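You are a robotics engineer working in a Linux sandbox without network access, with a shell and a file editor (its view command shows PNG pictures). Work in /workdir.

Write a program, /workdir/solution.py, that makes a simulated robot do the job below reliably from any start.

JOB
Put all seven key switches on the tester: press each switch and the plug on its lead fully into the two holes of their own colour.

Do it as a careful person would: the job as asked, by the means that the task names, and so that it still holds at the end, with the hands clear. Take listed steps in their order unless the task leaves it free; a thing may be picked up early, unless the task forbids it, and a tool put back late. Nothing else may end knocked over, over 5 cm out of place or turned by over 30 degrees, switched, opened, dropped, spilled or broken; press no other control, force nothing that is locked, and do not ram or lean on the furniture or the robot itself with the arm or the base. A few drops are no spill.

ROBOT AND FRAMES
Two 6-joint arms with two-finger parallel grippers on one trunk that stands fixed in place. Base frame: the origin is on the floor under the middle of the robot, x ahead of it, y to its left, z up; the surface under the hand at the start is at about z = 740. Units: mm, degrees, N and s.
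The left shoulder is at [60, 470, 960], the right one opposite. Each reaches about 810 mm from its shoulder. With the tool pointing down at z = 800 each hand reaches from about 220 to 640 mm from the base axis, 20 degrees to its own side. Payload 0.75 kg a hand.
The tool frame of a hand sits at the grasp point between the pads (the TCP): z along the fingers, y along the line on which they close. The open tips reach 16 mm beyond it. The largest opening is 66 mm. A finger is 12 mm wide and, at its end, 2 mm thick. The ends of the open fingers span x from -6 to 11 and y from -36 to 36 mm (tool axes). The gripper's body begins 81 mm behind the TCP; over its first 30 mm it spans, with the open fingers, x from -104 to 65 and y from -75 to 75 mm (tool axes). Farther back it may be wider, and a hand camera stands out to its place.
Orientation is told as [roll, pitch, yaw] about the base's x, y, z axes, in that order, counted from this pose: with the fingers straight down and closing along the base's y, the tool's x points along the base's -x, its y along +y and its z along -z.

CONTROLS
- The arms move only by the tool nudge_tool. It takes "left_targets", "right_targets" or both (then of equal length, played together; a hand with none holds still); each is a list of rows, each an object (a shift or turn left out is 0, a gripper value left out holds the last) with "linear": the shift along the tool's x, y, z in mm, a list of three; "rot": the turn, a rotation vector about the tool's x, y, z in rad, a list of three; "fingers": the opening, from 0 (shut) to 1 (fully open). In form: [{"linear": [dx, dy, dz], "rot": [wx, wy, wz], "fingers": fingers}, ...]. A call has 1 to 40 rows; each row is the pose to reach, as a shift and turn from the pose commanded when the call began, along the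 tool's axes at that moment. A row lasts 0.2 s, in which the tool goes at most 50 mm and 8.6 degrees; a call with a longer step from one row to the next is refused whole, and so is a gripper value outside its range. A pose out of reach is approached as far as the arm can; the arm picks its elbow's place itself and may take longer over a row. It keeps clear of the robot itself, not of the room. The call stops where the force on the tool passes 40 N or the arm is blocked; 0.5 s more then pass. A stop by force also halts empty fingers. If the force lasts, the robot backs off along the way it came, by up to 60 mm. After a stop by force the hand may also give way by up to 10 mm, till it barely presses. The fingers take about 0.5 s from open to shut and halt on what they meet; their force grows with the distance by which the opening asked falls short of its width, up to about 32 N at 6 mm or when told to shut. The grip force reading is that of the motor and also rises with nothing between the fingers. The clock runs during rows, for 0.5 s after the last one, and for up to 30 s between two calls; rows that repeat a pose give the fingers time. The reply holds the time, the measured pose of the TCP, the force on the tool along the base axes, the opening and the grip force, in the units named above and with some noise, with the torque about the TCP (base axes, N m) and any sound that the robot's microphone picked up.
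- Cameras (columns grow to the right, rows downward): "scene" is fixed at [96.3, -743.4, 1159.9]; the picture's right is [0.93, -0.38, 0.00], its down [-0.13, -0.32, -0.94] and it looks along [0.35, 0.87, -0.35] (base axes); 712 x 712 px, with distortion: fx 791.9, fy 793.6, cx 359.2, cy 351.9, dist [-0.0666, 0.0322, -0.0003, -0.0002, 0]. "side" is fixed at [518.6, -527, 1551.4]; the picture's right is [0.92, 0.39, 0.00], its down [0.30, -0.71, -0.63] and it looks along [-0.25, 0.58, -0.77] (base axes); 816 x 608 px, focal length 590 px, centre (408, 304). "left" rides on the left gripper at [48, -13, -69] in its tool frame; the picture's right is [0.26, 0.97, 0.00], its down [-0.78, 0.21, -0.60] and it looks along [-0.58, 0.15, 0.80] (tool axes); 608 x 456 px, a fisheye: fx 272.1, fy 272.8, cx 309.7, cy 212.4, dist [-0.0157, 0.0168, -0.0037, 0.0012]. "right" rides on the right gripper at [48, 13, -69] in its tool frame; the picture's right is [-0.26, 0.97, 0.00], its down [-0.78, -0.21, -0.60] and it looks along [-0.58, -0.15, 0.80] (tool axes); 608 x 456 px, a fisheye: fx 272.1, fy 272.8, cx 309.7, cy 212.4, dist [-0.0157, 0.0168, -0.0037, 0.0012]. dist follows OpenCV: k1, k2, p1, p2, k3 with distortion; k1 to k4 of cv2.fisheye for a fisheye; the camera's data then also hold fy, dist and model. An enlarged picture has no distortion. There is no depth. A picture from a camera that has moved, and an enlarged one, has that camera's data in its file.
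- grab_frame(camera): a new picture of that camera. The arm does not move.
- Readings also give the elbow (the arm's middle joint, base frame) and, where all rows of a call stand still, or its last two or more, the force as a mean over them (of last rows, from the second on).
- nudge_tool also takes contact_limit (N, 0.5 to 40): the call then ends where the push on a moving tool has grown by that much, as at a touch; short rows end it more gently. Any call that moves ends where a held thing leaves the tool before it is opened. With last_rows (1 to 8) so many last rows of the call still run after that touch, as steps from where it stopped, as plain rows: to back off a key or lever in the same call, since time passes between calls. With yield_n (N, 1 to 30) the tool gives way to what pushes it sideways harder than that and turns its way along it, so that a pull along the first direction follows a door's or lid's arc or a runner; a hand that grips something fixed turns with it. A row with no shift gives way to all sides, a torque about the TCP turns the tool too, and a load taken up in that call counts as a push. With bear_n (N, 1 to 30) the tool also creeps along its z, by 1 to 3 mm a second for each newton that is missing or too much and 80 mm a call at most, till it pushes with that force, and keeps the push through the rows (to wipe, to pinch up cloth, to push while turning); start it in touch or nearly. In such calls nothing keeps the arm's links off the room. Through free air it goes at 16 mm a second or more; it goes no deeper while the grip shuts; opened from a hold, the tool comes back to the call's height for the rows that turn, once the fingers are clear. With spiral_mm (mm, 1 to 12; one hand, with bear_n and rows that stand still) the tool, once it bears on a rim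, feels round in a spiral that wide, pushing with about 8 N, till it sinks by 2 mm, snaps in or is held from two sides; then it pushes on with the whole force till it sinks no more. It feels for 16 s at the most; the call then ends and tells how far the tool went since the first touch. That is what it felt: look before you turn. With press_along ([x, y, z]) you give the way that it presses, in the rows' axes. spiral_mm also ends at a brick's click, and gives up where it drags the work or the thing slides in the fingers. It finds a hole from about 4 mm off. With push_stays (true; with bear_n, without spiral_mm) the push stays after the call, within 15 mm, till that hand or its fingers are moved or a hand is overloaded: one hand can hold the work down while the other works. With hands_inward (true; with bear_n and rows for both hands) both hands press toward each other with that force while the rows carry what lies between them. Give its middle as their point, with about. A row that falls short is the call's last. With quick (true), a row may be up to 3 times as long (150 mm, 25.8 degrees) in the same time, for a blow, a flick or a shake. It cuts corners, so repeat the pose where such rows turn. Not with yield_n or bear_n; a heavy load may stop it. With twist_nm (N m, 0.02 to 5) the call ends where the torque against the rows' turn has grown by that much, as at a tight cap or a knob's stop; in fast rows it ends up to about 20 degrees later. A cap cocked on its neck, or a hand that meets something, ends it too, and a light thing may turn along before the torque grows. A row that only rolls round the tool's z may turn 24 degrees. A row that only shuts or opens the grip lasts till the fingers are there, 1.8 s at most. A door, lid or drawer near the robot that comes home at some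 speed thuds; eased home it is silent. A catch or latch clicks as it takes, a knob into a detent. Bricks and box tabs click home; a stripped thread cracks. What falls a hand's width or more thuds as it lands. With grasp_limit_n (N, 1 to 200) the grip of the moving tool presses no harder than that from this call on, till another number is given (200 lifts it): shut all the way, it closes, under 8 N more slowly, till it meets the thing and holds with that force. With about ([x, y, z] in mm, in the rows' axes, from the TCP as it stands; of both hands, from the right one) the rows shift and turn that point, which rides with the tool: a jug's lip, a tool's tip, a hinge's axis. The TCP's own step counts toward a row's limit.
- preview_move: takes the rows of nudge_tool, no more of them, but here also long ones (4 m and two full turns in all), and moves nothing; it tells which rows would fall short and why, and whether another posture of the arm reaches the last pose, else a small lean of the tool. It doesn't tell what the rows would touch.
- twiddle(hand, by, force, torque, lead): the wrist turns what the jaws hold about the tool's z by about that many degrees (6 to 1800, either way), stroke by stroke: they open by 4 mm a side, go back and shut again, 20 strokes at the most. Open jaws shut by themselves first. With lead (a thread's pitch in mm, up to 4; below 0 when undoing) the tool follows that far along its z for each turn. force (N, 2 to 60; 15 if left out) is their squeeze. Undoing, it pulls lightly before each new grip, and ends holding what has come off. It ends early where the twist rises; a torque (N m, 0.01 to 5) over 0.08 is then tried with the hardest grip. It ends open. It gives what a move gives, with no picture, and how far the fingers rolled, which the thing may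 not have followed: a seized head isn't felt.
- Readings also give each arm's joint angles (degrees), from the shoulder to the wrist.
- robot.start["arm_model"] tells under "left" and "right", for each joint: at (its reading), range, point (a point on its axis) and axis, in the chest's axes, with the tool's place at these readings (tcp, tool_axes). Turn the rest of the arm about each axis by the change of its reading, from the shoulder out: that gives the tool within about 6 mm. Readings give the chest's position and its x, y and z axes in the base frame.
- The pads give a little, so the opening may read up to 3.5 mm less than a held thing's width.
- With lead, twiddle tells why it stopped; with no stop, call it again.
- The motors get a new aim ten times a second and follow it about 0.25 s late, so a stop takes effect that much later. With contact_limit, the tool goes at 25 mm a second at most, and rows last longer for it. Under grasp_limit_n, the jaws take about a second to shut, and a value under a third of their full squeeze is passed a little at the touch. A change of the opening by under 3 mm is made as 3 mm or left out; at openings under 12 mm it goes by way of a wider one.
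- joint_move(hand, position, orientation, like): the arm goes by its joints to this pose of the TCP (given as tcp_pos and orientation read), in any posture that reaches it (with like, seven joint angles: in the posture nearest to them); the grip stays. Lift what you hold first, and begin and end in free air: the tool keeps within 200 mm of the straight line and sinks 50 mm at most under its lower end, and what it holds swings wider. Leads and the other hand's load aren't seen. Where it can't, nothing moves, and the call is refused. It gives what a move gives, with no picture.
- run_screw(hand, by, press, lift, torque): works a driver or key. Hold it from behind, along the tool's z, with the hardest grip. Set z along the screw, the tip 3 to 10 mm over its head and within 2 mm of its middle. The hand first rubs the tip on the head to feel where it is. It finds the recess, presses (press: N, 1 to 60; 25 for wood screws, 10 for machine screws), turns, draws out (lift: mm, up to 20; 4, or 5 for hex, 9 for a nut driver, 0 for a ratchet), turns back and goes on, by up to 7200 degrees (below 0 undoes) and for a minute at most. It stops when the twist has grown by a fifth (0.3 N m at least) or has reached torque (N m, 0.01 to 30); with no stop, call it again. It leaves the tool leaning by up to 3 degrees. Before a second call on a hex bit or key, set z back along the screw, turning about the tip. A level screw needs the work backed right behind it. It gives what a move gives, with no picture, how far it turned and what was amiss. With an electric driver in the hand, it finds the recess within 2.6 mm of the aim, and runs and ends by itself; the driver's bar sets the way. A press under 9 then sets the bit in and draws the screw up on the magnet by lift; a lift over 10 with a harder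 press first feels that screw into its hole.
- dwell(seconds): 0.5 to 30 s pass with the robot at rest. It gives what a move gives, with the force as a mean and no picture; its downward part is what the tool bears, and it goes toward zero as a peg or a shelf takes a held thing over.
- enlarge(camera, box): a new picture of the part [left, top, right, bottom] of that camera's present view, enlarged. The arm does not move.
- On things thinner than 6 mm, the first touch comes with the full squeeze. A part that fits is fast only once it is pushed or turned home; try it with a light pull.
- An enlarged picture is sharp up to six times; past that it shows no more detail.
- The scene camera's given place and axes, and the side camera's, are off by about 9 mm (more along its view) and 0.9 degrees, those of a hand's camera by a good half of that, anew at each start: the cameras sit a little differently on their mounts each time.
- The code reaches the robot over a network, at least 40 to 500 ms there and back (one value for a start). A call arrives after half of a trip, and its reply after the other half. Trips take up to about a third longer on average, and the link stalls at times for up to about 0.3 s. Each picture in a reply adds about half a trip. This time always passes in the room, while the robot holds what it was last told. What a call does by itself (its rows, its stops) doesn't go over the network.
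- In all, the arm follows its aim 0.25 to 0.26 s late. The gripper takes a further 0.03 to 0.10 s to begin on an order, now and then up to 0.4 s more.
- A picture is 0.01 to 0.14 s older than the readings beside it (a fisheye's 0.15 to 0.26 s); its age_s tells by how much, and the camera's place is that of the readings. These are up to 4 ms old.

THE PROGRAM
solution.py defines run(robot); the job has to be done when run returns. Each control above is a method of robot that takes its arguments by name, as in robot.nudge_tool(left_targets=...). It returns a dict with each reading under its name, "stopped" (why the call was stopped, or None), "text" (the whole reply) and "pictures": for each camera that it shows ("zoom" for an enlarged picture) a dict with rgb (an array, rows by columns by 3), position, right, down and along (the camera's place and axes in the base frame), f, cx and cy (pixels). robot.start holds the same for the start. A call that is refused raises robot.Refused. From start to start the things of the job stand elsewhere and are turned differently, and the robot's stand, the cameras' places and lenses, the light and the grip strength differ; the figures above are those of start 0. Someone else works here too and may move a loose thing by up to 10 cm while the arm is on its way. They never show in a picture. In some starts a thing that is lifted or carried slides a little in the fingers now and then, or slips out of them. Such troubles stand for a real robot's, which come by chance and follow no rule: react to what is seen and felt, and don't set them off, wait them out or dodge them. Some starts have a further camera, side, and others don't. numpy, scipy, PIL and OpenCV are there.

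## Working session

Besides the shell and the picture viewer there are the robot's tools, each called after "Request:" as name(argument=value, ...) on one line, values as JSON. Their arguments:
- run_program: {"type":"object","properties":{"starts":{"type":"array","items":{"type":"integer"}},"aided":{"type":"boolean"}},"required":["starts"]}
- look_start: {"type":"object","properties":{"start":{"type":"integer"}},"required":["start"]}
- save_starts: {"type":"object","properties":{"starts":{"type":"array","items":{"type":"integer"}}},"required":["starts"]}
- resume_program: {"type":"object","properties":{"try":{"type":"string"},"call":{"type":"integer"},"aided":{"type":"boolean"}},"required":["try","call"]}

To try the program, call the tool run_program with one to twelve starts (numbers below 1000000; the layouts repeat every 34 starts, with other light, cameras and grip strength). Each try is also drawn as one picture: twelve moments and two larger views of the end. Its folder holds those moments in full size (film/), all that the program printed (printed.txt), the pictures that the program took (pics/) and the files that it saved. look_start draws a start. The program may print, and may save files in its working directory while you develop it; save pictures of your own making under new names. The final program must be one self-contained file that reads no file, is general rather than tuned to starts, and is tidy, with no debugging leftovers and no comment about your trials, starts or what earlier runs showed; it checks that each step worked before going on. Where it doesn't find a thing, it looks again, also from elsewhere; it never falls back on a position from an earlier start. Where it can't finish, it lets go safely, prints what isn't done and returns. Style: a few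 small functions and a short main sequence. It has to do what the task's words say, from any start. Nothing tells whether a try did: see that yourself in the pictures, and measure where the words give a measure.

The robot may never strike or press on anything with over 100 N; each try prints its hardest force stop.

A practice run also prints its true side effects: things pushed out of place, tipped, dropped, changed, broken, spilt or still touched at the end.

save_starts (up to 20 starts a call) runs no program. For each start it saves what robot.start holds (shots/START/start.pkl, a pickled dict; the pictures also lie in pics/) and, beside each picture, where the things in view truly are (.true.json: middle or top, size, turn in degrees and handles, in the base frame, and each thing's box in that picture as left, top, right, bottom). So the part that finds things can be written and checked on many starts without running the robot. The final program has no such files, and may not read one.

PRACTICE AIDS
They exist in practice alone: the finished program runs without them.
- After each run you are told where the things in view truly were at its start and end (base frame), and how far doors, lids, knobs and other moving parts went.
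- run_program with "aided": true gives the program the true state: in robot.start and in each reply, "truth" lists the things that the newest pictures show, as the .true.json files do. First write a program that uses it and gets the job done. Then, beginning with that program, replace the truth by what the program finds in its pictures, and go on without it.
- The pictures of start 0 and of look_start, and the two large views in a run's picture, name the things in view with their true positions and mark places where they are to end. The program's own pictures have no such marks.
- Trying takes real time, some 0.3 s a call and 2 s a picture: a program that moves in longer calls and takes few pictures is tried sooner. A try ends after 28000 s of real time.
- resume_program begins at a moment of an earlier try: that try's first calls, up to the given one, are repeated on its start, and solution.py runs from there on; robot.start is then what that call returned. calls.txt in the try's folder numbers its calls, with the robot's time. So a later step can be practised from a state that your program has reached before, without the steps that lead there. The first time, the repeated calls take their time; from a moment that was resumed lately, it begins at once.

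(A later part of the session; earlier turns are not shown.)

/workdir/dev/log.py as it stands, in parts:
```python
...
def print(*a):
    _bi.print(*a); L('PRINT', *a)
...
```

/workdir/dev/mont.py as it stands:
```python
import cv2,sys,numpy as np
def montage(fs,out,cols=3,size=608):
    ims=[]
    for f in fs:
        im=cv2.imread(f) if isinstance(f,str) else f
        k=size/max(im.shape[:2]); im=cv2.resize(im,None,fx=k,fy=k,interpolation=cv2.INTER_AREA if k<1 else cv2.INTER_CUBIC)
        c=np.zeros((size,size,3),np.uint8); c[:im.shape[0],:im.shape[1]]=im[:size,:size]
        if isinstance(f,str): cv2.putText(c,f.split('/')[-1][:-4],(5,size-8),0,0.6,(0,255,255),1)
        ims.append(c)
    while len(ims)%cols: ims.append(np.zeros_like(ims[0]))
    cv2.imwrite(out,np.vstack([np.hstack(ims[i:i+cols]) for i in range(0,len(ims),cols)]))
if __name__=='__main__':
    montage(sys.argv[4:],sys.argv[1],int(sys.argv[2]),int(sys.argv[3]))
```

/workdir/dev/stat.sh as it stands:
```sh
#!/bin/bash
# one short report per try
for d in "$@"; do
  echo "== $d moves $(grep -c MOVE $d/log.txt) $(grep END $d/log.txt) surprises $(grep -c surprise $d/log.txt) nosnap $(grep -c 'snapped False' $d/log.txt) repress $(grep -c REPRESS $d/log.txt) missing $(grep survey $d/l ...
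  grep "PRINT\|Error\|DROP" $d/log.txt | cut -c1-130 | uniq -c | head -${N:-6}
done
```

Request:
run_program(starts=[408,409,410,411,412,413,414,415,416,417,418,419])

```text
start 408: the program ran to its end; ended at 1218 s after 671 calls; force stops 0; side effects: none; picture: runs/037_start408/film.png
truly, at the start (base frame, mm): red switch lead middle [353.0, -39.0, 744.0]; red key switch middle [421.0, -19.0, 750.0], turned -96.0 degrees; red test plug middle [418.0, -71.0, 746.0], turned -96.0 degrees; white switch lead middle [335.0, 385.0, 744.0]; white key switch middle [391.0, 430.0, 750.0], turned -74.0 degrees; white test plug middle [408.0, 380.0, 746.0], turned -74.0 degrees; green switch lead middle [315.0, -120.0, 744.0]; green key switch middle [386.0, -125.0, 750.0], turned -117.0 degrees; green test plug middle [364.0, -173.0, 746.0], turned -117.0 degrees; orange switch lead middle [326.0, 244.0, 744.0]; orange key switch middle [368.0, 302.0, 750.0], turned -58.0 degrees; orange test plug middle [397.0, 259.0, 746.0], turned -58.0 degrees; blue switch lead middle [339.0, -277.0, 744.0]; blue key switch middle [403.0, -245.0, 750.0], turned -86.0 degrees; blue test plug middle [409.0, -297.0, 746.0], turned -86.0 degrees; yellow switch lead middle [377.0, 64.0, 744.0]
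truly, at the end (base frame, mm): red switch lead middle [427.0, 326.0, 768.0]; red key switch middle [490.0, 351.0, 777.0], turned -86.0 degrees; red test plug middle [495.0, 311.0, 777.0], turned -86.0 degrees; white switch lead middle [433.0, 241.0, 766.0]; white key switch middle [496.0, 267.0, 777.0], turned -86.0 degrees; white test plug middle [501.0, 227.0, 777.0], turned -86.0 degrees; green switch lead middle [439.0, 158.0, 767.0]; green key switch middle [502.0, 183.0, 777.0], turned -86.0 degrees; green test plug middle [507.0, 143.0, 777.0], turned -86.0 degrees; orange switch lead middle [446.0, 73.0, 765.0]; orange key switch middle [508.0, 99.0, 777.0], turned -86.0 degrees; orange test plug middle [513.0, 59.0, 777.0], turned -85.0 degrees; blue switch lead middle [451.0, -8.0, 766.0]; blue key switch middle [514.0, 15.0, 777.0], turned -86.0 degrees; blue test plug middle [519.0, -24.0, 777.0], turned -86.0 degrees; yellow switch lead middle [457.0, -93.0, 765.0]

start 409: the program ran to its end; ended at 1287 s after 697 calls; force stops 0; side effects: none; picture: runs/037_start409/film.png
truly, at the start (base frame, mm): red switch lead middle [359.0, -135.0, 744.0]; red key switch middle [427.0, -115.0, 750.0], turned -96.0 degrees; red test plug middle [424.0, -167.0, 746.0], turned -96.0 degrees; white switch lead middle [307.0, 311.0, 744.0]; white key switch middle [368.0, 349.0, 750.0], turned -81.0 degrees; white test plug middle [378.0, 298.0, 746.0], turned -81.0 degrees; green switch lead middle [299.0, -223.0, 744.0]; green key switch middle [370.0, -217.0, 750.0], turned -107.0 degrees; green test plug middle [357.0, -267.0, 746.0], turned -107.0 degrees; orange switch lead middle [301.0, 171.0, 744.0]; orange key switch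 middle [359.0, 213.0, 750.0], turned -76.0 degrees; orange test plug middle [373.0, 163.0, 746.0], turned -76.0 degrees; blue switch lead middle [345.0, -359.0, 744.0]; blue key switch middle [406.0, -323.0, 750.0], turned -81.0 degrees; blue test plug middle [416.0, -374.0, 746.0], turned -81.0 degrees; yellow switch lead middle [285.0, -9.0, 744.0]
truly, at the end (base frame, mm): red switch lead middle [409.0, 194.0, 765.0]; red key switch middle [471.0, 221.0, 777.0], turned -85.0 degrees; red test plug middle [476.0, 181.0, 777.0], turned -84.0 degrees; white switch lead middle [416.0, 109.0, 766.0]; white key switch middle [479.0, 137.0, 777.0], turned -85.0 degrees; white test plug middle [484.0, 98.0, 777.0], turned -84.0 degrees; green switch lead middle [424.0, 28.0, 766.0]; green key switch middle [486.0, 54.0, 777.0], turned -85.0 degrees; green test plug middle [492.0, 14.0, 777.0], turned -84.0 degrees; orange switch lead middle [432.0, -58.0, 765.0]; orange key switch middle [494.0, -30.0, 777.0], turned -85.0 degrees; orange test plug middle [499.0, -70.0, 777.0], turned -84.0 degrees; blue switch lead middle [439.0, -139.0, 766.0]; blue key switch middle [502.0, -113.0, 777.0], turned -85.0 degrees; blue test plug middle [507.0, -153.0, 777.0], turned -84.0 degrees; yellow switch lead middle [447.0, -224.0, 766.0]

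start 410: the program ran to its end; ended at 1333 s after 682 calls; force stops 0; side effects: none; picture: runs/037_start410/film.png
truly, at the start (base frame, mm): red switch lead middle [231.0, -145.0, 744.0]; red key switch middle [295.0, -114.0, 750.0], turned -86.0 degrees; red test plug middle [300.0, -166.0, 746.0], turned -86.0 degrees; white switch lead middle [371.0, 318.0, 744.0]; white key switch middle [406.0, 380.0, 750.0], turned -52.0 degrees; white test plug middle [440.0, 340.0, 746.0], turned -52.0 degrees; green switch lead middle [264.0, -214.0, 744.0]; green key switch middle [336.0, -222.0, 750.0], turned -118.0 degrees; green test plug middle [312.0, -269.0, 746.0], turned -118.0 degrees; orange switch lead middle [284.0, 211.0, 744.0]; orange key switch middle [355.0, 203.0, 750.0], turned -119.0 degrees; orange test plug middle [331.0, 157.0, 746.0], turned -119.0 degrees; blue switch lead middle [365.0, -396.0, 744.0]; blue key switch middle [434.0, -411.0, 750.0], turned -124.0 degrees; blue test plug middle [407.0, -455.0, 746.0], turned -124.0 degrees; yellow switch lead middle [341.0, -103.0, 744.0]
truly, at the end (base frame, mm): red switch lead middle [403.0, 246.0, 766.0]; red key switch middle [466.0, 270.0, 777.0], turned -88.0 degrees; red test plug middle [470.0, 230.0, 777.0], turned -87.0 degrees; white switch lead middle [407.0, 163.0, 765.0]; white key switch middle [470.0, 186.0, 777.0], turned -88.0 degrees; white test plug middle [473.0, 146.0, 777.0], turned -87.0 degrees; green switch lead middle [410.0, 80.0, 766.0]; green key switch middle [473.0, 102.0, 777.0], turned -88.0 degrees; green test plug middle [477.0, 62.0, 777.0], turned -88.0 degrees; orange switch lead middle [414.0, -6.0, 765.0]; orange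 key switch middle [477.0, 18.0, 777.0], turned -88.0 degrees; orange test plug middle [480.0, -22.0, 777.0], turned -87.0 degrees; blue switch lead middle [417.0, -90.0, 766.0]; blue key switch middle [481.0, -66.0, 777.0], turned -88.0 degrees; blue test plug middle [484.0, -106.0, 777.0], turned -87.0 degrees; yellow switch lead middle [421.0, -164.0, 767.0]

start 411: the program ran to its end; ended at 1400 s after 751 calls; force stops 0; side effects: none; picture: runs/037_start411/film.png
truly, at the start (base frame, mm): red switch lead middle [422.0, 24.0, 744.0]; red key switch middle [495.0, 24.0, 750.0], turned -115.0 degrees; red test plug middle [475.0, -24.0, 746.0], turned -115.0 degrees; white switch lead middle [343.0, 435.0, 744.0]; white key switch middle [409.0, 463.0, 750.0], turned -90.0 degrees; white test plug middle [411.0, 411.0, 746.0], turned -90.0 degrees; green switch lead middle [273.0, -121.0, 744.0]; green key switch middle [327.0, -73.0, 750.0], turned -71.0 degrees; green test plug middle [345.0, -122.0, 746.0], turned -71.0 degrees; orange switch lead middle [429.0, 240.0, 744.0]; orange key switch middle [482.0, 286.0, 750.0], turned -73.0 degrees; orange test plug middle [502.0, 238.0, 746.0], turned -71.0 degrees; blue switch lead middle [317.0, -203.0, 744.0]; blue key switch middle [388.0, -197.0, 750.0], turned -107.0 degrees; blue test plug middle [374.0, -247.0, 746.0], turned -107.0 degrees; yellow switch lead middle [347.0, 53.0, 744.0]
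truly, at the end (base frame, mm): red switch lead middle [467.0, 390.0, 767.0]; red key switch middle [531.0, 414.0, 777.0], turned -89.0 degrees; red test plug middle [534.0, 374.0, 777.0], turned -89.0 degrees; white switch lead middle [468.0, 308.0, 765.0]; white key switch middle [533.0, 330.0, 777.0], turned -89.0 degrees; white test plug middle [535.0, 290.0, 777.0], turned -89.0 degrees; green switch lead middle [469.0, 224.0, 766.0]; green key switch middle [534.0, 246.0, 777.0], turned -89.0 degrees; green test plug middle [536.0, 206.0, 777.0], turned -89.0 degrees; orange switch lead middle [471.0, 140.0, 766.0]; orange key switch middle [535.0, 162.0, 777.0], turned -90.0 degrees; orange test plug middle [537.0, 122.0, 777.0], turned -89.0 degrees; blue switch lead middle [472.0, 58.0, 765.0]; blue key switch middle [536.0, 78.0, 777.0], turned -89.0 degrees; blue test plug middle [538.0, 38.0, 777.0], turned -89.0 degrees; yellow switch lead middle [473.0, -29.0, 766.0]

start 412: the program ran to its end; ended at 1467 s after 704 calls; force stops 0; side effects: none; picture: runs/037_start412/film.png
truly, at the start (base frame, mm): red switch lead middle [216.0, -169.0, 744.0]; red key switch middle [265.0, -117.0, 750.0], turned -65.0 degrees; red test plug middle [288.0, -163.0, 746.0], turned -65.0 degrees; white switch lead middle [347.0, 409.0, 744.0]; white key switch middle [418.0, 405.0, 750.0], turned -115.0 degrees; white test plug middle [398.0, 358.0, 746.0], turned -115.0 degrees; green switch lead middle [232.0, -289.0, 744.0]; green key switch middle [274.0, -232.0, 750.0], turned -59.0 degrees; green test plug middle [303.0, -275.0, 746.0], turned -59.0 degrees; orange switch lead middle [258.0, 160.0, 744.0]; orange key switch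 middle [303.0, 215.0, 750.0], turned -62.0 degrees; orange test plug middle [329.0, 170.0, 746.0], turned -62.0 degrees; blue switch lead middle [347.0, -424.0, 744.0]; blue key switch middle [384.0, -363.0, 750.0], turned -54.0 degrees; blue test plug middle [416.0, -404.0, 746.0], turned -54.0 degrees; yellow switch lead middle [223.0, -62.0, 744.0]
truly, at the end (base frame, mm): red switch lead middle [308.0, 233.0, 765.0]; red key switch middle [370.0, 261.0, 777.0], turned -84.0 degrees; red test plug middle [376.0, 221.0, 777.0], turned -83.0 degrees; white switch lead middle [318.0, 149.0, 765.0]; white key switch middle [380.0, 177.0, 777.0], turned -84.0 degrees; white test plug middle [386.0, 138.0, 777.0], turned -83.0 degrees; green switch lead middle [327.0, 67.0, 766.0]; green key switch middle [389.0, 94.0, 777.0], turned -83.0 degrees; green test plug middle [395.0, 54.0, 777.0], turned -83.0 degrees; orange switch lead middle [337.0, -19.0, 766.0]; orange key switch middle [399.0, 10.0, 777.0], turned -84.0 degrees; orange test plug middle [405.0, -29.0, 777.0], turned -83.0 degrees; blue switch lead middle [347.0, -101.0, 765.0]; blue key switch middle [408.0, -73.0, 777.0], turned -84.0 degrees; blue test plug middle [414.0, -113.0, 777.0], turned -83.0 degrees; yellow switch lead middle [356.0, -185.0, 765.0]

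start 413: the program ran to its end; ended at 1520 s after 737 calls; force stops 0; side effects: none; picture: runs/037_start413/film.png
truly, at the start (base frame, mm): red switch lead middle [236.0, -21.0, 744.0]; red key switch middle [301.0, 9.0, 750.0], turned -88.0 degrees; red test plug middle [305.0, -43.0, 746.0], turned -88.0 degrees; white switch lead middle [295.0, 341.0, 744.0]; white key switch middle [355.0, 371.0, 750.0], turned -79.0 degrees; white test plug middle [367.0, 321.0, 746.0], turned -79.0 degrees; green switch lead middle [277.0, -133.0, 744.0]; green key switch middle [334.0, -89.0, 750.0], turned -75.0 degrees; green test plug middle [349.0, -139.0, 746.0], turned -75.0 degrees; orange switch lead middle [217.0, 284.0, 744.0]; orange key switch middle [284.0, 309.0, 750.0], turned -92.0 degrees; orange test plug middle [284.0, 257.0, 746.0], turned -92.0 degrees; blue switch lead middle [301.0, -361.0, 744.0]; blue key switch middle [338.0, -300.0, 750.0], turned -53.0 degrees; blue test plug middle [370.0, -341.0, 746.0], turned -53.0 degrees; yellow switch lead middle [307.0, 37.0, 744.0]
truly, at the end (base frame, mm): red switch lead middle [351.0, 320.0, 767.0]; red key switch middle [416.0, 340.0, 777.0], turned -91.0 degrees; red test plug middle [417.0, 300.0, 777.0], turned -90.0 degrees; white switch lead middle [351.0, 244.0, 764.0]; white key switch middle [415.0, 256.0, 777.0], turned -91.0 degrees; white test plug middle [416.0, 216.0, 777.0], turned -90.0 degrees; green switch lead middle [349.0, 152.0, 766.0]; green key switch middle [414.0, 172.0, 777.0], turned -91.0 degrees; green test plug middle [415.0, 132.0, 777.0], turned -90.0 degrees; orange switch lead middle [348.0, 68.0, 766.0]; orange key switch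 middle [413.0, 88.0, 777.0], turned -91.0 degrees; orange test plug middle [414.0, 48.0, 777.0], turned -91.0 degrees; blue switch lead middle [347.0, -14.0, 766.0]; blue key switch middle [412.0, 4.0, 777.0], turned -91.0 degrees; blue test plug middle [413.0, -36.0, 777.0], turned -91.0 degrees; yellow switch lead middle [348.0, -88.0, 766.0]

start 414: the program ran to its end; ended at 1508 s after 823 calls; force stops 1, the hardest at 40 N; side effects: none; picture: runs/037_start414/film.png
truly, at the start (base frame, mm): red switch lead middle [261.0, -79.0, 744.0]; red key switch middle [333.0, -76.0, 750.0], turned -110.0 degrees; red test plug middle [317.0, -126.0, 746.0], turned -110.0 degrees; white switch lead middle [259.0, 312.0, 744.0]; white key switch middle [316.0, 356.0, 750.0], turned -75.0 degrees; white test plug middle [332.0, 307.0, 746.0], turned -75.0 degrees; green switch lead middle [235.0, -184.0, 744.0]; green key switch middle [307.0, -185.0, 750.0], turned -113.0 degrees; green test plug middle [288.0, -234.0, 746.0], turned -113.0 degrees; orange switch lead middle [321.0, 247.0, 744.0]; orange key switch middle [392.0, 255.0, 750.0], turned -105.0 degrees; orange test plug middle [379.0, 205.0, 746.0], turned -105.0 degrees; blue switch lead middle [323.0, -350.0, 744.0]; blue key switch middle [368.0, -295.0, 750.0], turned -61.0 degrees; blue test plug middle [394.0, -340.0, 746.0], turned -61.0 degrees; yellow switch lead middle [257.0, 41.0, 744.0]
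truly, at the end (base frame, mm): red switch lead middle [388.0, 268.0, 768.0]; red key switch middle [454.0, 287.0, 777.0], turned -92.0 degrees; red test plug middle [454.0, 246.0, 777.0], turned -92.0 degrees; white switch lead middle [386.0, 183.0, 764.0]; white key switch middle [451.0, 203.0, 777.0], turned -92.0 degrees; white test plug middle [452.0, 162.0, 777.0], turned -91.0 degrees; green switch lead middle [383.0, 101.0, 766.0]; green key switch middle [449.0, 118.0, 777.0], turned -91.0 degrees; green test plug middle [449.0, 78.0, 777.0], turned -92.0 degrees; orange switch lead middle [381.0, 14.0, 765.0]; orange key switch middle [446.0, 35.0, 777.0], turned -92.0 degrees; orange test plug middle [447.0, -6.0, 777.0], turned -91.0 degrees; blue switch lead middle [379.0, -67.0, 766.0]; blue key switch middle [444.0, -49.0, 777.0], turned -92.0 degrees; blue test plug middle [445.0, -90.0, 777.0], turned -91.0 degrees; yellow switch lead middle [376.0, -153.0, 766.0]
the left arm was stopped: stopped in row 7 (left hand): the force on the tool passed its limit at 40 N (the readings are from after the stop); the commanded pose is now the measured one

start 415: the program ran to its end; ended at 1256 s after 688 calls; force stops 0; side effects: none; picture: runs/037_start415/film.png
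truly, at the start (base frame, mm): red switch lead middle [327.0, -180.0, 744.0]; red key switch middle [390.0, -147.0, 750.0], turned -84.0 degrees; red test plug middle [396.0, -198.0, 746.0], turned -84.0 degrees; white switch lead middle [282.0, 302.0, 744.0]; white key switch middle [353.0, 311.0, 750.0], turned -105.0 degrees; white test plug middle [341.0, 260.0, 746.0], turned -105.0 degrees; green switch lead middle [237.0, -327.0, 744.0]; green key switch middle [282.0, -271.0, 750.0], turned -61.0 degrees; green test plug middle [309.0, -316.0, 746.0], turned -61.0 degrees; orange switch lead middle [315.0, 144.0, 744.0]; orange key switch middle [382.0, 170.0, 750.0], turned -91.0 degrees; orange test plug middle [383.0, 118.0, 746.0], turned -91.0 degrees; blue switch lead middle [287.0, -406.0, 744.0]; blue key switch middle [344.0, -364.0, 750.0], turned -77.0 degrees; blue test plug middle [358.0, -415.0, 746.0], turned -76.0 degrees; yellow switch lead middle [242.0, -137.0, 744.0]
truly, at the end (base frame, mm): red switch lead middle [395.0, 124.0, 765.0]; red key switch middle [458.0, 149.0, 777.0], turned -87.0 degrees; red test plug middle [462.0, 109.0, 777.0], turned -86.0 degrees; white switch lead middle [399.0, 39.0, 767.0]; white key switch middle [463.0, 65.0, 777.0], turned -87.0 degrees; white test plug middle [467.0, 25.0, 777.0], turned -86.0 degrees; green switch lead middle [404.0, -41.0, 766.0]; green key switch middle [468.0, -19.0, 777.0], turned -87.0 degrees; green test plug middle [472.0, -59.0, 777.0], turned -87.0 degrees; orange switch lead middle [410.0, -127.0, 765.0]; orange key switch middle [473.0, -103.0, 777.0], turned -87.0 degrees; orange test plug middle [477.0, -143.0, 777.0], turned -87.0 degrees; blue switch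 lead middle [414.0, -211.0, 766.0]; blue key switch middle [478.0, -187.0, 777.0], turned -87.0 degrees; blue test plug middle [482.0, -226.0, 777.0], turned -87.0 degrees; yellow switch lead middle [420.0, -295.0, 765.0]

start 416: the program ran to its end; ended at 1280 s after 647 calls; force stops 0; side effects: none; picture: runs/037_start416/film.png
truly, at the start (base frame, mm): red switch lead middle [368.0, -58.0, 744.0]; red key switch middle [442.0, -54.0, 750.0], turned -118.0 degrees; red test plug middle [420.0, -101.0, 746.0], turned -118.0 degrees; white switch lead middle [259.0, 325.0, 744.0]; white key switch middle [319.0, 363.0, 750.0], turned -81.0 degrees; white test plug middle [330.0, 312.0, 746.0], turned -80.0 degrees; green switch lead middle [319.0, -209.0, 744.0]; green key switch middle [384.0, -179.0, 750.0], turned -88.0 degrees; green test plug middle [388.0, -231.0, 746.0], turned -88.0 degrees; orange switch lead middle [390.0, 235.0, 744.0]; orange key switch middle [460.0, 247.0, 750.0], turned -102.0 degrees; orange test plug middle [451.0, 196.0, 746.0], turned -102.0 degrees; blue switch lead middle [458.0, -383.0, 744.0]; blue key switch middle [528.0, -371.0, 750.0], turned -103.0 degrees; blue test plug middle [518.0, -423.0, 746.0], turned -103.0 degrees; yellow switch lead middle [294.0, -14.0, 744.0]
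truly, at the end (base frame, mm): red switch lead middle [436.0, 228.0, 766.0]; red key switch middle [499.0, 260.0, 777.0], turned -89.0 degrees; red test plug middle [501.0, 220.0, 777.0], turned -89.0 degrees; white switch lead middle [435.0, 153.0, 766.0]; white key switch middle [500.0, 176.0, 777.0], turned -89.0 degrees; white test plug middle [503.0, 136.0, 777.0], turned -89.0 degrees; green switch lead middle [437.0, 71.0, 766.0]; green key switch middle [501.0, 92.0, 777.0], turned -89.0 degrees; green test plug middle [504.0, 52.0, 777.0], turned -89.0 degrees; orange switch lead middle [439.0, -15.0, 765.0]; orange key switch middle [503.0, 8.0, 777.0], turned -89.0 degrees; orange test plug middle [505.0, -32.0, 777.0], turned -89.0 degrees; blue switch lead middle [440.0, -97.0, 766.0]; blue key switch middle [504.0, -76.0, 777.0], turned -89.0 degrees; blue test plug middle [506.0, -116.0, 777.0], turned -89.0 degrees; yellow switch lead middle [441.0, -182.0, 765.0]

start 417: the program ran to its end; ended at 1457 s after 656 calls; force stops 0; side effects: none; picture: runs/037_start417/film.png
truly, at the start (base frame, mm): red switch lead middle [313.0, -118.0, 744.0]; red key switch middle [360.0, -65.0, 750.0], turned -64.0 degrees; red test plug middle [385.0, -111.0, 746.0], turned -64.0 degrees; white switch lead middle [351.0, 387.0, 744.0]; white key switch middle [406.0, 433.0, 750.0], turned -72.0 degrees; white test plug middle [423.0, 384.0, 746.0], turned -72.0 degrees; green switch lead middle [409.0, -103.0, 748.0]; green key switch middle [451.0, -45.0, 750.0], turned -83.0 degrees; green test plug middle [459.0, -97.0, 746.0], turned -83.0 degrees; orange switch lead middle [390.0, 286.0, 744.0]; orange key switch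 middle [461.0, 278.0, 750.0], turned -119.0 degrees; orange test plug middle [438.0, 231.0, 746.0], turned -119.0 degrees; blue switch lead middle [316.0, -296.0, 744.0]; blue key switch middle [386.0, -284.0, 750.0], turned -102.0 degrees; blue test plug middle [376.0, -335.0, 746.0], turned -102.0 degrees; yellow switch lead middle [314.0, 32.0, 744.0]
truly, at the end (base frame, mm): red switch lead middle [443.0, 227.0, 765.0]; red key switch middle [506.0, 251.0, 777.0], turned -87.0 degrees; red test plug middle [510.0, 211.0, 777.0], turned -87.0 degrees; white switch lead middle [448.0, 142.0, 766.0]; white key switch middle [511.0, 167.0, 777.0], turned -87.0 degrees; white test plug middle [515.0, 127.0, 777.0], turned -86.0 degrees; green switch lead middle [471.0, 36.0, 763.0]; green key switch middle [516.0, 83.0, 777.0], turned -86.0 degrees; green test plug middle [520.0, 43.0, 777.0], turned -87.0 degrees; orange switch lead middle [457.0, -27.0, 767.0]; orange key switch middle [521.0, 0.0, 777.0], turned -87.0 degrees; orange test plug middle [525.0, -41.0, 777.0], turned -86.0 degrees; blue switch lead middle [463.0, -109.0, 766.0]; blue key switch middle [526.0, -84.0, 777.0], turned -87.0 degrees; blue test plug middle [530.0, -124.0, 777.0], turned -86.0 degrees; yellow switch lead middle [467.0, -194.0, 767.0]

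start 418: the program ran to its end; ended at 1278 s after 677 calls; force stops 0; side effects: none; picture: runs/037_start418/film.png
truly, at the start (base frame, mm): red switch lead middle [315.0, -207.0, 744.0]; red key switch middle [360.0, -151.0, 750.0], turned -61.0 degrees; red test plug middle [387.0, -196.0, 746.0], turned -61.0 degrees; white switch lead middle [262.0, 277.0, 744.0]; white key switch middle [333.0, 288.0, 750.0], turned -104.0 degrees; white test plug middle [323.0, 237.0, 746.0], turned -104.0 degrees; green switch lead middle [359.0, -364.0, 744.0]; green key switch middle [419.0, -325.0, 750.0], turned -80.0 degrees; green test plug middle [430.0, -376.0, 746.0], turned -80.0 degrees; orange switch lead middle [359.0, 163.0, 744.0]; orange key switch middle [419.0, 201.0, 750.0], turned -80.0 degrees; orange test plug middle [430.0, 150.0, 746.0], turned -80.0 degrees; blue switch lead middle [280.0, -459.0, 744.0]; blue key switch middle [342.0, -425.0, 750.0], turned -83.0 degrees; blue test plug middle [350.0, -476.0, 746.0], turned -83.0 degrees; yellow switch lead middle [354.0, -14.0, 753.0]
truly, at the end (base frame, mm): red switch lead middle [393.0, 131.0, 765.0]; red key switch middle [457.0, 155.0, 777.0], turned -88.0 degrees; red test plug middle [460.0, 115.0, 777.0], turned -87.0 degrees; white switch lead middle [396.0, 45.0, 767.0]; white key switch middle [460.0, 71.0, 777.0], turned -88.0 degrees; white test plug middle [464.0, 31.0, 777.0], turned -87.0 degrees; green switch lead middle [400.0, -35.0, 765.0]; green key switch middle [464.0, -13.0, 777.0], turned -87.0 degrees; green test plug middle [467.0, -53.0, 777.0], turned -87.0 degrees; orange switch lead middle [406.0, -120.0, 762.0]; orange key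 switch middle [467.0, -97.0, 777.0], turned -87.0 degrees; orange test plug middle [471.0, -137.0, 777.0], turned -87.0 degrees; blue switch lead middle [408.0, -205.0, 766.0]; blue key switch middle [471.0, -181.0, 777.0], turned -88.0 degrees; blue test plug middle [475.0, -221.0, 777.0], turned -87.0 degrees; yellow switch lead middle [411.0, -288.0, 770.0]

start 419: the program ran to its end; ended at 1453 s after 672 calls; force stops 0; side effects: none; picture: runs/037_start419/film.png
truly, at the start (base frame, mm): red switch lead middle [344.0, -34.0, 744.0]; red key switch middle [410.0, -9.0, 750.0], turned -92.0 degrees; red test plug middle [411.0, -61.0, 746.0], turned -91.0 degrees; white switch lead middle [276.0, 392.0, 744.0]; white key switch middle [333.0, 437.0, 750.0], turned -74.0 degrees; white test plug middle [349.0, 387.0, 746.0], turned -74.0 degrees; green switch lead middle [294.0, -128.0, 744.0]; green key switch middle [365.0, -117.0, 750.0], turned -104.0 degrees; green test plug middle [355.0, -168.0, 746.0], turned -103.0 degrees; orange switch lead middle [319.0, 268.0, 744.0]; orange key switch middle [371.0, 316.0, 750.0], turned -69.0 degrees; orange test plug middle [391.0, 268.0, 746.0], turned -69.0 degrees; blue switch lead middle [334.0, -244.0, 744.0]; blue key switch middle [404.0, -233.0, 750.0], turned -103.0 degrees; blue test plug middle [394.0, -284.0, 746.0], turned -103.0 degrees; yellow switch lead middle [298.0, 73.0, 744.0]
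truly, at the end (base frame, mm): red switch lead middle [466.0, 369.0, 767.0]; red key switch middle [533.0, 381.0, 777.0], turned -96.0 degrees; red test plug middle [530.0, 341.0, 777.0], turned -96.0 degrees; white switch lead middle [457.0, 283.0, 766.0]; white key switch middle [524.0, 298.0, 777.0], turned -96.0 degrees; white test plug middle [521.0, 258.0, 777.0], turned -96.0 degrees; green switch lead middle [448.0, 201.0, 767.0]; green key switch middle [514.0, 214.0, 777.0], turned -96.0 degrees; green test plug middle [512.0, 174.0, 777.0], turned -96.0 degrees; orange switch lead middle [439.0, 117.0, 765.0]; orange key switch middle [505.0, 131.0, 777.0], turned -96.0 degrees; orange test plug middle [503.0, 91.0, 777.0], turned -96.0 degrees; blue switch lead middle [430.0, 34.0, 766.0]; blue key switch middle [496.0, 47.0, 777.0], turned -96.0 degrees; blue test plug middle [494.0, 7.0, 777.0], turned -96.0 degrees; yellow switch lead middle [420.0, -52.0, 766.0]
```

```bash
cd /workdir && dev/stat.sh runs/037_* && grep -n -B25 -A25 "was stopped" runs/037_start414/log.txt | cut -c1-190
```

```text
== runs/037_start408 moves 19 [c671 t1218 f188] END surprises 0 nosnap 0 repress 0 missing 0 maxshort -0.33 0.13 
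== runs/037_start409 moves 19 [c697 t1287 f188] END surprises 0 nosnap 0 repress 0 missing 0 maxshort -0.54 0.68 
== runs/037_start410 moves 18 [c682 t1332 f182] END surprises 0 nosnap 0 repress 0 missing 0 maxshort -0.88 0.23 
== runs/037_start411 moves 21 [c751 t1400 f203] END surprises 0 nosnap 0 repress 0 missing 0 maxshort -0.65 0.71 
== runs/037_start412 moves 18 [c704 t1467 f186] END surprises 0 nosnap 0 repress 0 missing 0 maxshort -0.38 0.32 
== runs/037_start413 moves 21 [c737 t1520 f200] END surprises 0 nosnap 0 repress 0 missing 0 maxshort -0.24 0.26 
== runs/037_start414 moves 20 [c823 t1508 f205] END surprises 0 nosnap 0 repress 1 missing 0 maxshort None 1.51 
      1 PRINT the left arm was stopped: stopped in row 7 (left hand): the force on the tool passed its limit at 40 N (the readings are fro
== runs/037_start415 moves 19 [c688 t1256 f188] END surprises 0 nosnap 0 repress 0 missing 0 maxshort -0.36 0.14 
== runs/037_start416 moves 17 [c647 t1280 f176] END surprises 0 nosnap 0 repress 0 missing 0 maxshort -0.39 0.35 
== runs/037_start417 moves 18 [c656 t1456 f182] END surprises 0 nosnap 0 repress 0 missing 0 maxshort -0.47 0.34 
== runs/037_start418 moves 18 [c677 t1278 f182] END surprises 0 nosnap 0 repress 0 missing 0 maxshort -0.56 0.62 
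== runs/037_start419 moves 18 [c672 t1453 f182] END surprises 0 nosnap 0 repress 0 missing 0 maxshort -0.30 0.49 
97-      c156 follow tip [ 0.9  -0.81  0.04] F [-4.7  1.9 -1.2] op 11.8
98-      c157 follow tip [ 1.1  -1.38 -1.2 ] F [-1.2 -2.  -0.9] op 11.8
99-      c158 follow tip [-7.29  0.12  3.33] F [ 2.7 -1.2 -2.2] op 11.8
100-      c159 follow tip [-14.09   2.36   3.11] F [-3.5  2.  -2. ] op 11.8
101-      c160 follow tip [-3.91  1.45  0.69] F [-0.3  0.3  0.4] op 11.8
102-      c161 follow tip [ 0.47  0.51 -0.08] F [-0.6  0.7 -1.1] op 11.8
103-      c162 follow tip [ 1.16 -0.2  -1.11] F [-5.2  2.2 -0.9] op 11.8
104-      c163 follow tip [ 1.44 -1.36 -3.16] F [-7.6  1.3  0.1] op 11.8
105-      c164 follow tip [-7.81  0.28  3.22] F [-1.3  0.4 -1.9] op 11.8
106-      c165 follow tip [-12.83   0.1    3.36] F [-0.2  0.1 -1.8] op 11.8
107-    fit_part f38 agree 0.64 [-0.04 -0.29  1.61  0.99 -7.07 -1.36]
108-    sight f38 agree 0.99 n 76 tool moved [ 0.26  0.23 -0.15]
109-      c167 follow tip [-3.97 -0.5   1.57] F [ 2.3 -0.9 -1. ] op 11.8
110-    fit_part f39 agree 0.70 [ 0.34 -0.2   0.79  0.04 -3.93 -0.55]
111-    sight f39 agree 0.97 n 93 tool moved [-0.09 -0.04  0.11]
112-      c169 follow tip [-2.84 -0.57  5.15] F [-11.5   6.1  15.9] op 11.8
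113-      c170 follow tip [-8.64  0.2   3.37] F [ 3.1 -1.6 -0.9] op 11.8
114-      c171 follow tip [-14.15   0.2    0.47] F [-3.7  0.4 -1.7] op 11.8
115-      c172 follow tip [-6.96 -0.05  0.19] F [-9.9  4.1  0.3] op 11.8
116-      c173 follow tip [-6.82  0.08  0.42] F [-22.4   9.9  10.7] op 11.8
117-      c174 follow tip [-6.3  -1.22  3.84] F [ 3.1 -1.7 -1.1] op 11.8
118-      c175 follow tip [-11.53  -0.76   1.8 ] F [-0.5  1.  -0.6] op 11.8
119-      c176 follow tip [-7.24  0.13 -0.08] F [-14.5   5.6   1.8] op 11.8
120-      ~ 177 stopped in row 7 (left hand): the force on the tool passed its limit at 40 N (the readings are from after the stop); the commanded pose is now the measured one
121-      c177 follow tip [-6.96  0.5   0.03] F [0.3 2.  8.1] op 11.8
122:PRINT the left arm was stopped: stopped in row 7 (left hand): the force on the tool passed its limit at 40 N (the readings are from after the stop); the commanded pose is now the measure
123-[c185 t348 f39]   let go
124-    sight f42 agree 1.00 n 213 tool moved [ 0.21 -0.27  0.68]
125-    fit_part f42 agree 0.13 [-5.06 -0.   -0.02  0.85  0.02 -0.02]
126-    fit_part f42 agree 0.20 [ 0.84 -2.    0.07  3.97  0.    5.38]
127-[c194 t369 f42]   shortfall red plug None
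128-[c203 t386 f46] survey 13 missing [] tester [462.1   12.3   -1.85]
129-[c203 t386 f46] MOVE left red plug p10 cost 0.40 (433 233 747 | -17) HOME (456 245 777 | -2) roll 0
130-    sight f47 agree 0.99 n 213 tool moved [-0.73 -0.24  0.15]
131-    fit_part f48 agree 0.76 [-4.71  0.03  1.1   2.18  4.49  6.31]
132-    fit_part f49 agree 0.75 [ 0.75 -0.32 -0.3   0.46 -4.14  0.04]
133-[c209 t394 f49]   located; tilt 3 off [-3.96 -0.19  0.73  2.87  0.38  6.24]
134-[c214 t401 f49]   picked; opening 11.8 rise 0 off [0.42 0.   1.55] force [ 0.7 -0.7  0.2]
135-      c216 follow tip [-12.19   1.41   3.51] F [1.  0.6 0.1] op 11.8
136-    fit_part f50 agree 0.94 [ 0.87 -0.51 -0.84 -0.2  -1.27 -0.89]
137-    sight f50 agree 0.94 n 46 tool moved [ 0.03  0.9  -0.41]
138-      c218 follow tip [-4.68  1.41 -1.33] F [ 0.5 -0.5 -0.6] op 11.8
139-    fit_part f51 agree 0.89 [ 0.21 -0.15  0.19  0.02 -0.36 -0.08]
140-    sight f51 agree 0.97 n 58 tool moved [ 0.16 -1.05  0.67]
141-      c220 follow tip [ 0.22  0.71 -0.79] F [-1.2 -1.1 -0.9] op 11.8
142-      c221 follow tip [ 1.52 -1.12  0.24] F [-4.9  1.4 -0.5] op 11.8
143-      c222 follow tip [ 2.9  -1.12 -0.17] F [-7.8  0.6  4.8] op 11.8
144-      c223 press tip [ 2.95 -1.11 -1.01] F [-2.8 -5.4  4.9] op 11.8
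145-      c224 press tip [ 4.44 -1.13 -0.86] F [-15.9   0.7   0.2] op 11.8
146-      ~ 225 heard: snap
147-      c225 press tip [ 9.59 -1.05 -0.74] F [-18.5  -1.1   0.7] op 11.8
```

```bash
cd /workdir && sed -n 55,100p runs/037_start414/log.txt | cut -c1-170; sed -n 147,175p runs/037_start414/log.txt | cut -c1-170; grep -n -B6 -A6 REPRESS runs/037_start414/log.txt | cut -c1-170; python3 dev/mont.py tmp/m.jpg 4 420 runs/037_start414/fit_03[2-9].jpg runs/037_start414/fit_04[2].jpg runs/037_start414/fit_05[0-1].jpg
```

```text
    fit_part f34 agree 0.93 [-0.01 -0.34 -0.29 -0.48 -1.07 -0.24]
    sight f34 agree 0.96 n 47 tool moved [ 0.59 -0.14  0.38]
      c119 follow tip [-5.9   0.63  0.4 ] F [-4.4  2.9 -0.1] op 11.8
    fit_part f35 agree 0.74 [ 0.59 -0.12  1.34  0.23 -4.84 -0.52]
    sight f35 agree 0.90 n 49 tool moved [ 0.03 -0.11 -0.11]
      c121 follow tip [ 0.59 -0.59 -0.43] F [-0.7 -0.2  0. ] op 11.8
      c122 follow tip [ 1.59 -0.36 -2.64] F [ 0.1 -1.  -0.2] op 11.8
      c123 follow tip [-10.86  -0.32   0.14] F [ 1.6 -1.3 -2.5] op 11.8
      c124 follow tip [-14.61  -0.11   1.15] F [ 2.8 -1.  -2.8] op 11.8
      c125 follow tip [-6.22  1.75  1.56] F [-5.3  3.8 -0.4] op 11.8
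      c126 follow tip [1.56 0.43 0.5 ] F [-2.1  2.5 -0.3] op 11.8
      c127 follow tip [ 1.3  -0.24 -0.65] F [-1.6  0.9 -0.7] op 11.8
      c128 follow tip [ 1.89 -0.64 -1.93] F [-3.3 -0.9  1.3] op 11.8
      c129 follow tip [-8.12  0.05  2.02] F [ 2.6 -1.1 -1.8] op 11.8
      c130 follow tip [-11.89  -0.7    2.36] F [ 2.8 -2.1 -2.3] op 11.8
      c131 follow tip [-5.13  1.06  0.85] F [ 0.9 -0.7 -0.1] op 11.8
      c132 follow tip [ 1.55  0.02 -0.98] F [-2.   0.6 -1.1] op 11.8
      c133 follow tip [ 1.65 -0.74 -1.03] F [-3.  -0.6 -0.3] op 11.8
      c134 follow tip [ 1.82 -0.89 -1.19] F [-8.4  1.3  1.5] op 11.8
      c135 press tip [ 1.67 -0.93 -1.5 ] F [ 1.6 -6.8 -3.8] op 11.8
      c136 follow tip [-8.01 -0.98 -0.9 ] F [-0.2  0.9 -1.7] op 11.8
      c137 follow tip [-12.36  -0.03   1.96] F [ 1.2 -0.9 -2.2] op 11.8
      c138 follow tip [-2.65  0.27  1.16] F [ 2.1 -1.6 -1. ] op 11.8
      c139 follow tip [ 1.55 -0.64  2.44] F [-1.5  0.3  1.7] op 11.8
      c140 follow tip [-8.66 -1.19  4.36] F [-1.8  0.9 -0.6] op 11.8
      c141 follow tip [-13.23   0.26   1.8 ] F [ 4.7 -2.6 -1.8] op 11.8
    fit_part f36 agree 0.67 [-0.11 -0.38  1.49  1.22 -6.43 -1.11]
    sight f36 agree 0.95 n 44 tool moved [-0.14 -0.01  0.15]
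      c143 follow tip [-5.64  1.7   0.58] F [-0.3  0.4 -0.9] op 11.8
    fit_part f37 agree 0.66 [ 0.47 -0.26  0.44  0.19 -1.   -0.33]
    sight f37 agree 0.97 n 93 tool moved [-0.67 -0.31  0.03]
      c145 follow tip [ 0.38  0.58 -1.46] F [-3.3  2.  -0.6] op 11.8
      c146 follow tip [ 1.11  0.72 -1.61] F [-4.8  1.4 -1.8] op 11.8
      c147 follow tip [ 1.37 -0.6  -3.38] F [-7.6  1.1  1.5] op 11.8
      c148 follow tip [-6.96 -1.18  3.72] F [ 0.6  0.  -1.7] op 11.8
      c149 follow tip [-12.04  -0.19   3.58] F [-0.2  0.5 -1.3] op 11.8
      c150 follow tip [-2.7   2.11  0.52] F [ 3.5 -1.4 -0.8] op 11.8
      c151 follow tip [0.93 0.55 1.11] F [-2.1  0.3 -1.4] op 11.8
      c152 follow tip [ 1.15 -0.27 -2.28] F [-5.5  2.  -1.7] op 11.8
      c153 follow tip [-6.75 -0.14  4.49] F [ 0.6  0.5 -2.6] op 11.8
      c154 follow tip [-12.82  -1.26   3.71] F [-0.9  0.1 -1.8] op 11.8
      c155 follow tip [-2.68 -0.94  1.58] F [ 2.6 -1.2 -1.3] op 11.8
      c156 follow tip [ 0.9  -0.81  0.04] F [-4.7  1.9 -1.2] op 11.8
      c157 follow tip [ 1.1  -1.38 -1.2 ] F [-1.2 -2.  -0.9] op 11.8
      c158 follow tip [-7.29  0.12  3.33] F [ 2.7 -1.2 -2.2] op 11.8
      c159 follow tip [-14.09   2.36   3.11] F [-3.5  2.  -2. ] op 11.8
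      c225 press tip [ 9.59 -1.05 -0.74] F [-18.5  -1.1   0.7] op 11.8
      c226 press tip [ 9.75 -1.08 -0.47] F [-20.3  -1.3  -6.6] op 11.8
[c226 t420 f51]   inserted; snapped True
[c229 t426 f51]   let go
    sight f52 agree 0.93 n 212 tool moved [-0.05  0.73  0.02]
    fit_part f52 agree 0.80 [ 0.11 -0.06 -0.02  1.51  0.04  0.23]
[c231 t428 f52]   shortfall red plug -0.11
[c240 t444 f56] survey 12 missing [] tester [462.02  12.51  -1.86]
[c240 t444 f56] MOVE left purple switch p35 cost 1.97 (328 154 750 | 4) to (339 -68 750 | -20) roll 0
    fit_part f57 agree 0.89 [-3.03 -1.09  0.23  0.03 -0.29  1.17]
    fit_part f58 agree 0.97 [-0.14 -0.6   0.15 -0.26 -0.07 -0.1 ]
[c244 t452 f58]   located; tilt 0 off [-3.16 -1.69  0.38 -0.23 -0.36  1.07]
[c247 t456 f58]   picked; opening 18.9 rise 0 off [-0.14  0.   -0.11] force [-0.3 -0.6  0.9]
[c250 t472 f58]   carried; opening 18.9
[c255 t481 f58]   let go
[c264 t499 f62] survey 12 missing [] tester [461.9   12.47  -1.86]
[c264 t499 f62] MOVE left white switch p5 cost 0.00 (465 433 750 | -7) HOME (443 201 777 | -2) roll 0
    sight f63 agree 0.99 n 203 tool moved [-0.23  0.14 -0.01]
    fit_part f64 agree 0.81 [-4.37  0.59  0.33 -0.15 -0.17  4.16]
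    fit_part f65 agree 0.86 [ 0.45 -0.31 -0.15  0.1   1.31  0.03]
[c270 t509 f65]   located; tilt 1 off [-3.9   0.32  0.18 -0.09  1.14  4.19]
[c273 t513 f65]   picked; opening 18.9 rise 0 off [0.26 0.   0.79] force [-1.  -0.8  0.5]
[c276 t528 f65]   carried; opening 18.9
      c277 follow tip [-13.54  -0.5    1.81] F [-0.9 -0.8 -0.3] op 18.9
    fit_part f66 agree 0.89 [-0.46 -0.28 -0.6  -0.25 -0.48 -0.42]
    sight f66 agree 0.96 n 28 tool moved [0.17 0.17 0.08]
      c279 follow tip [-5.43  2.54 -0.47] F [-4.7  3.2  0.2] op 18.9
    fit_part f67 agree 0.90 [ 0.22 -0.01 -0.12 -0.02  0.04 -0.14]
    sight f67 agree 0.75 n 57 tool moved [ 0.06 -0.01  0.21]
531-      c785 press tip [12.82 -0.42 -0.27] F [-20.7   4.8  10.6] op 18.9
532-      c786 press tip [12.79 -0.52 -0.37] F [-11.4  -3.7   4. ] op 18.9
533-      c787 press tip [12.9  -0.58 -0.55] F [-18.6  -1.5   4.6] op 18.9
534-      c788 press tip [12.88 -0.58 -0.68] F [-22.1  -1.7   2. ] op 18.9
535-      c789 press tip [13.03 -0.71 -0.6 ] F [-23.6   0.    0.2] op 18.9
536-      c790 press tip [13.28 -0.74 -0.37] F [-24.1  -4.8   1. ] op 18.9
537:[c790 t1458 f191]   REPRESS True
538-[c793 t1465 f191]   let go
539-    sight f192 agree 0.99 n 129 tool moved [-0.18  0.26 -0.  ]
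540-    fit_part f192 agree 0.86 [-0.04  0.06 -0.03 -0.4  -0.2  -0.38]
541-[c795 t1466 f192]   shortfall red switch 0.04
542-    sight f193 agree 0.97 n 139 tool moved [-0.02 -0.07  0.06]
543-    fit_part f193 agree 0.76 [-0.03 -0.12 -0.02  0.72  0.05  0.33]
```

View /workdir/tmp/m.jpg

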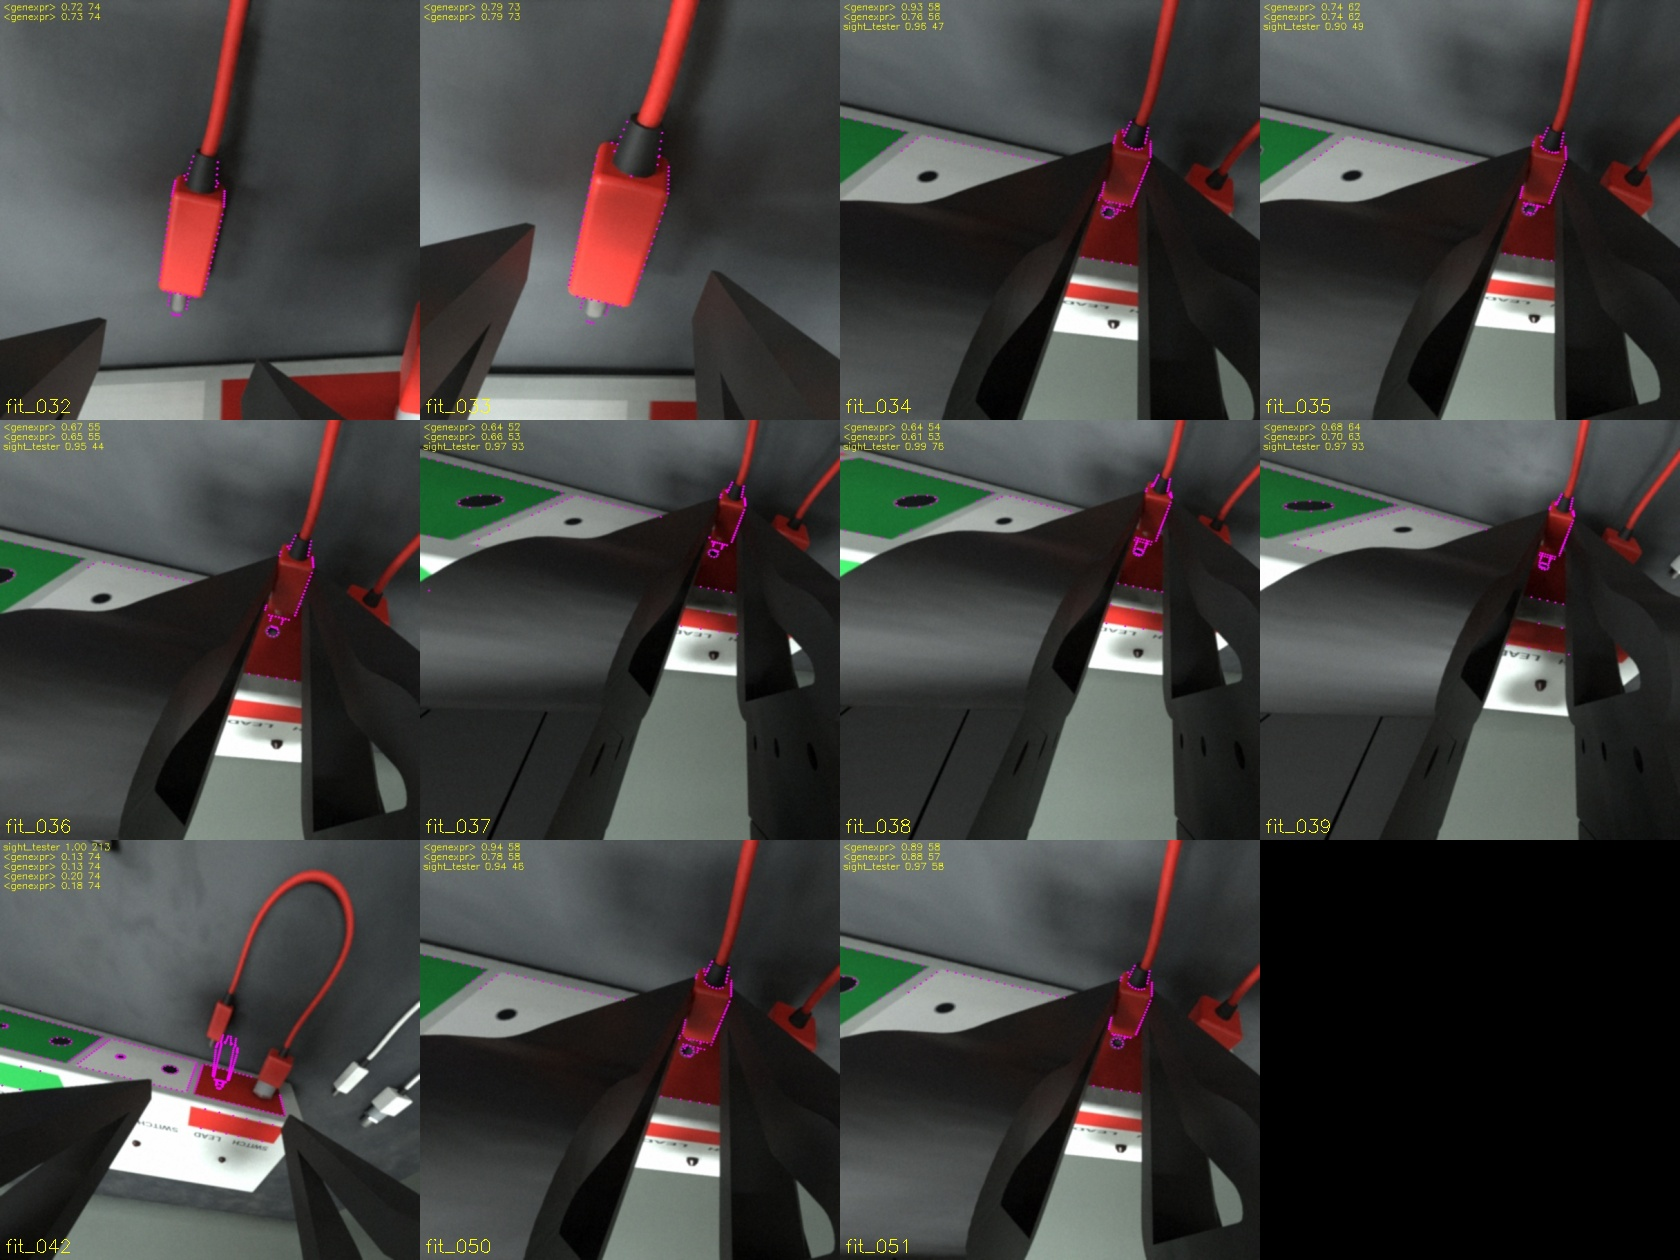

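```bash
cd /workdir && python3 - <<'E'
import cv2,numpy as np
ims=[]
for n in (34,35,36,50,51):
    im=cv2.imread(f'runs/037_start414/fit_{n:03d}.jpg'); h,w=im.shape[:2]
    print(im.shape)
    c=im[int(.25*h):int(.62*h),int(.55*w):int(.85*w)]
    ims.append(cv2.resize(np.clip(c*1.6,0,255).astype(np.uint8),(380,470),interpolation=cv2.INTER_CUBIC))
cv2.imwrite('tmp/m.jpg',np.hstack(ims))
E
ls runs/037_start414/pics | head -80 | tr '\n' ' '; for d in runs/03[3-7]_*; do grep -h -A0 "fit_part" $d/log.txt >/dev/null; done; ls dev
```

```text
(608, 608, 3)
(608, 608, 3)
(608, 608, 3)
(608, 608, 3)
(608, 608, 3)
000_left.json 000_left.png 000_right.json 000_right.png 000_scene.json 000_scene.png 000_side.json 000_side.png 008_zoom.json 008_zoom.png 012_zoom.json 012_zoom.png 016_zoom.json 016_zoom.png 018_zoom.json 018_zoom.png 021_zoom.json 021_zoom.png 023_zoom.json 023_zoom.png 026_zoom.json 026_zoom.png 028_zoom.json 028_zoom.png 047_zoom.json 047_zoom.png 050_zoom.json 050_zoom.png 052_zoom.json 052_zoom.png 055_zoom.json 055_zoom.png 058_zoom.json 058_zoom.png 060_zoom.json 060_zoom.png 079_zoom.json 079_zoom.png 081_zoom.json 081_zoom.png 084_zoom.json 084_zoom.png 086_zoom.json 086_zoom.png 089_zoom.json 089_zoom.png 091_zoom.json 091_zoom.png 093_zoom.json 093_zoom.png 103_zoom.json 103_zoom.png 106_zoom.json 106_zoom.png 123_zoom.json 123_zoom.png 127_zoom.json 127_zoom.png 129_zoom.json 129_zoom.png 131_zoom.json 131_zoom.png 133_zoom.json 133_zoom.png 136_zoom.json 136_zoom.png 138_zoom.json 138_zoom.png 140_zoom.json 140_zoom.png 147_zoom.json 147_zoom.png 149_zoom.json 149_zoom.png 174_zoom.json 174_zoom.png 176_zoom.json 176_zoom.png 200_zoom.json 200_zoom.png an1.py
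an2.py
an3.py
an4.py
brief.sh
build.py
common.py
drop.py
drop2.py
exp1.py
exp2.py
exp3.py
exp4.py
exp5.py
exp6.py
exp_head.py
exp_pick.py
high.py
hooks.py
kin.py
log.py
meas1.py
meas2.py
mk_layouts.py
mk_surveys.py
mont.py
newscore.py
plan_all.sh
plot.py
probe_base.py
replay.py
seg.sh
stat.sh
sub.py
t_batch.py
t_crowd.py
t_dim.py
t_drop.py
t_ekf.py
t_err.py
t_err2.py
t_fing.py
t_glare.py
t_keep.py
t_knuckle.py
t_land.py
t_land2.py
t_land3.py
t_map.py
t_parts.py
t_path.py
t_plan.py
t_plan2.py
t_press.py
t_s1.py
t_s2.py
t_s3.py
t_s4.py
t_strip.py
t_surv.py
t_synth.py
t_test.py
t_tint.py
```

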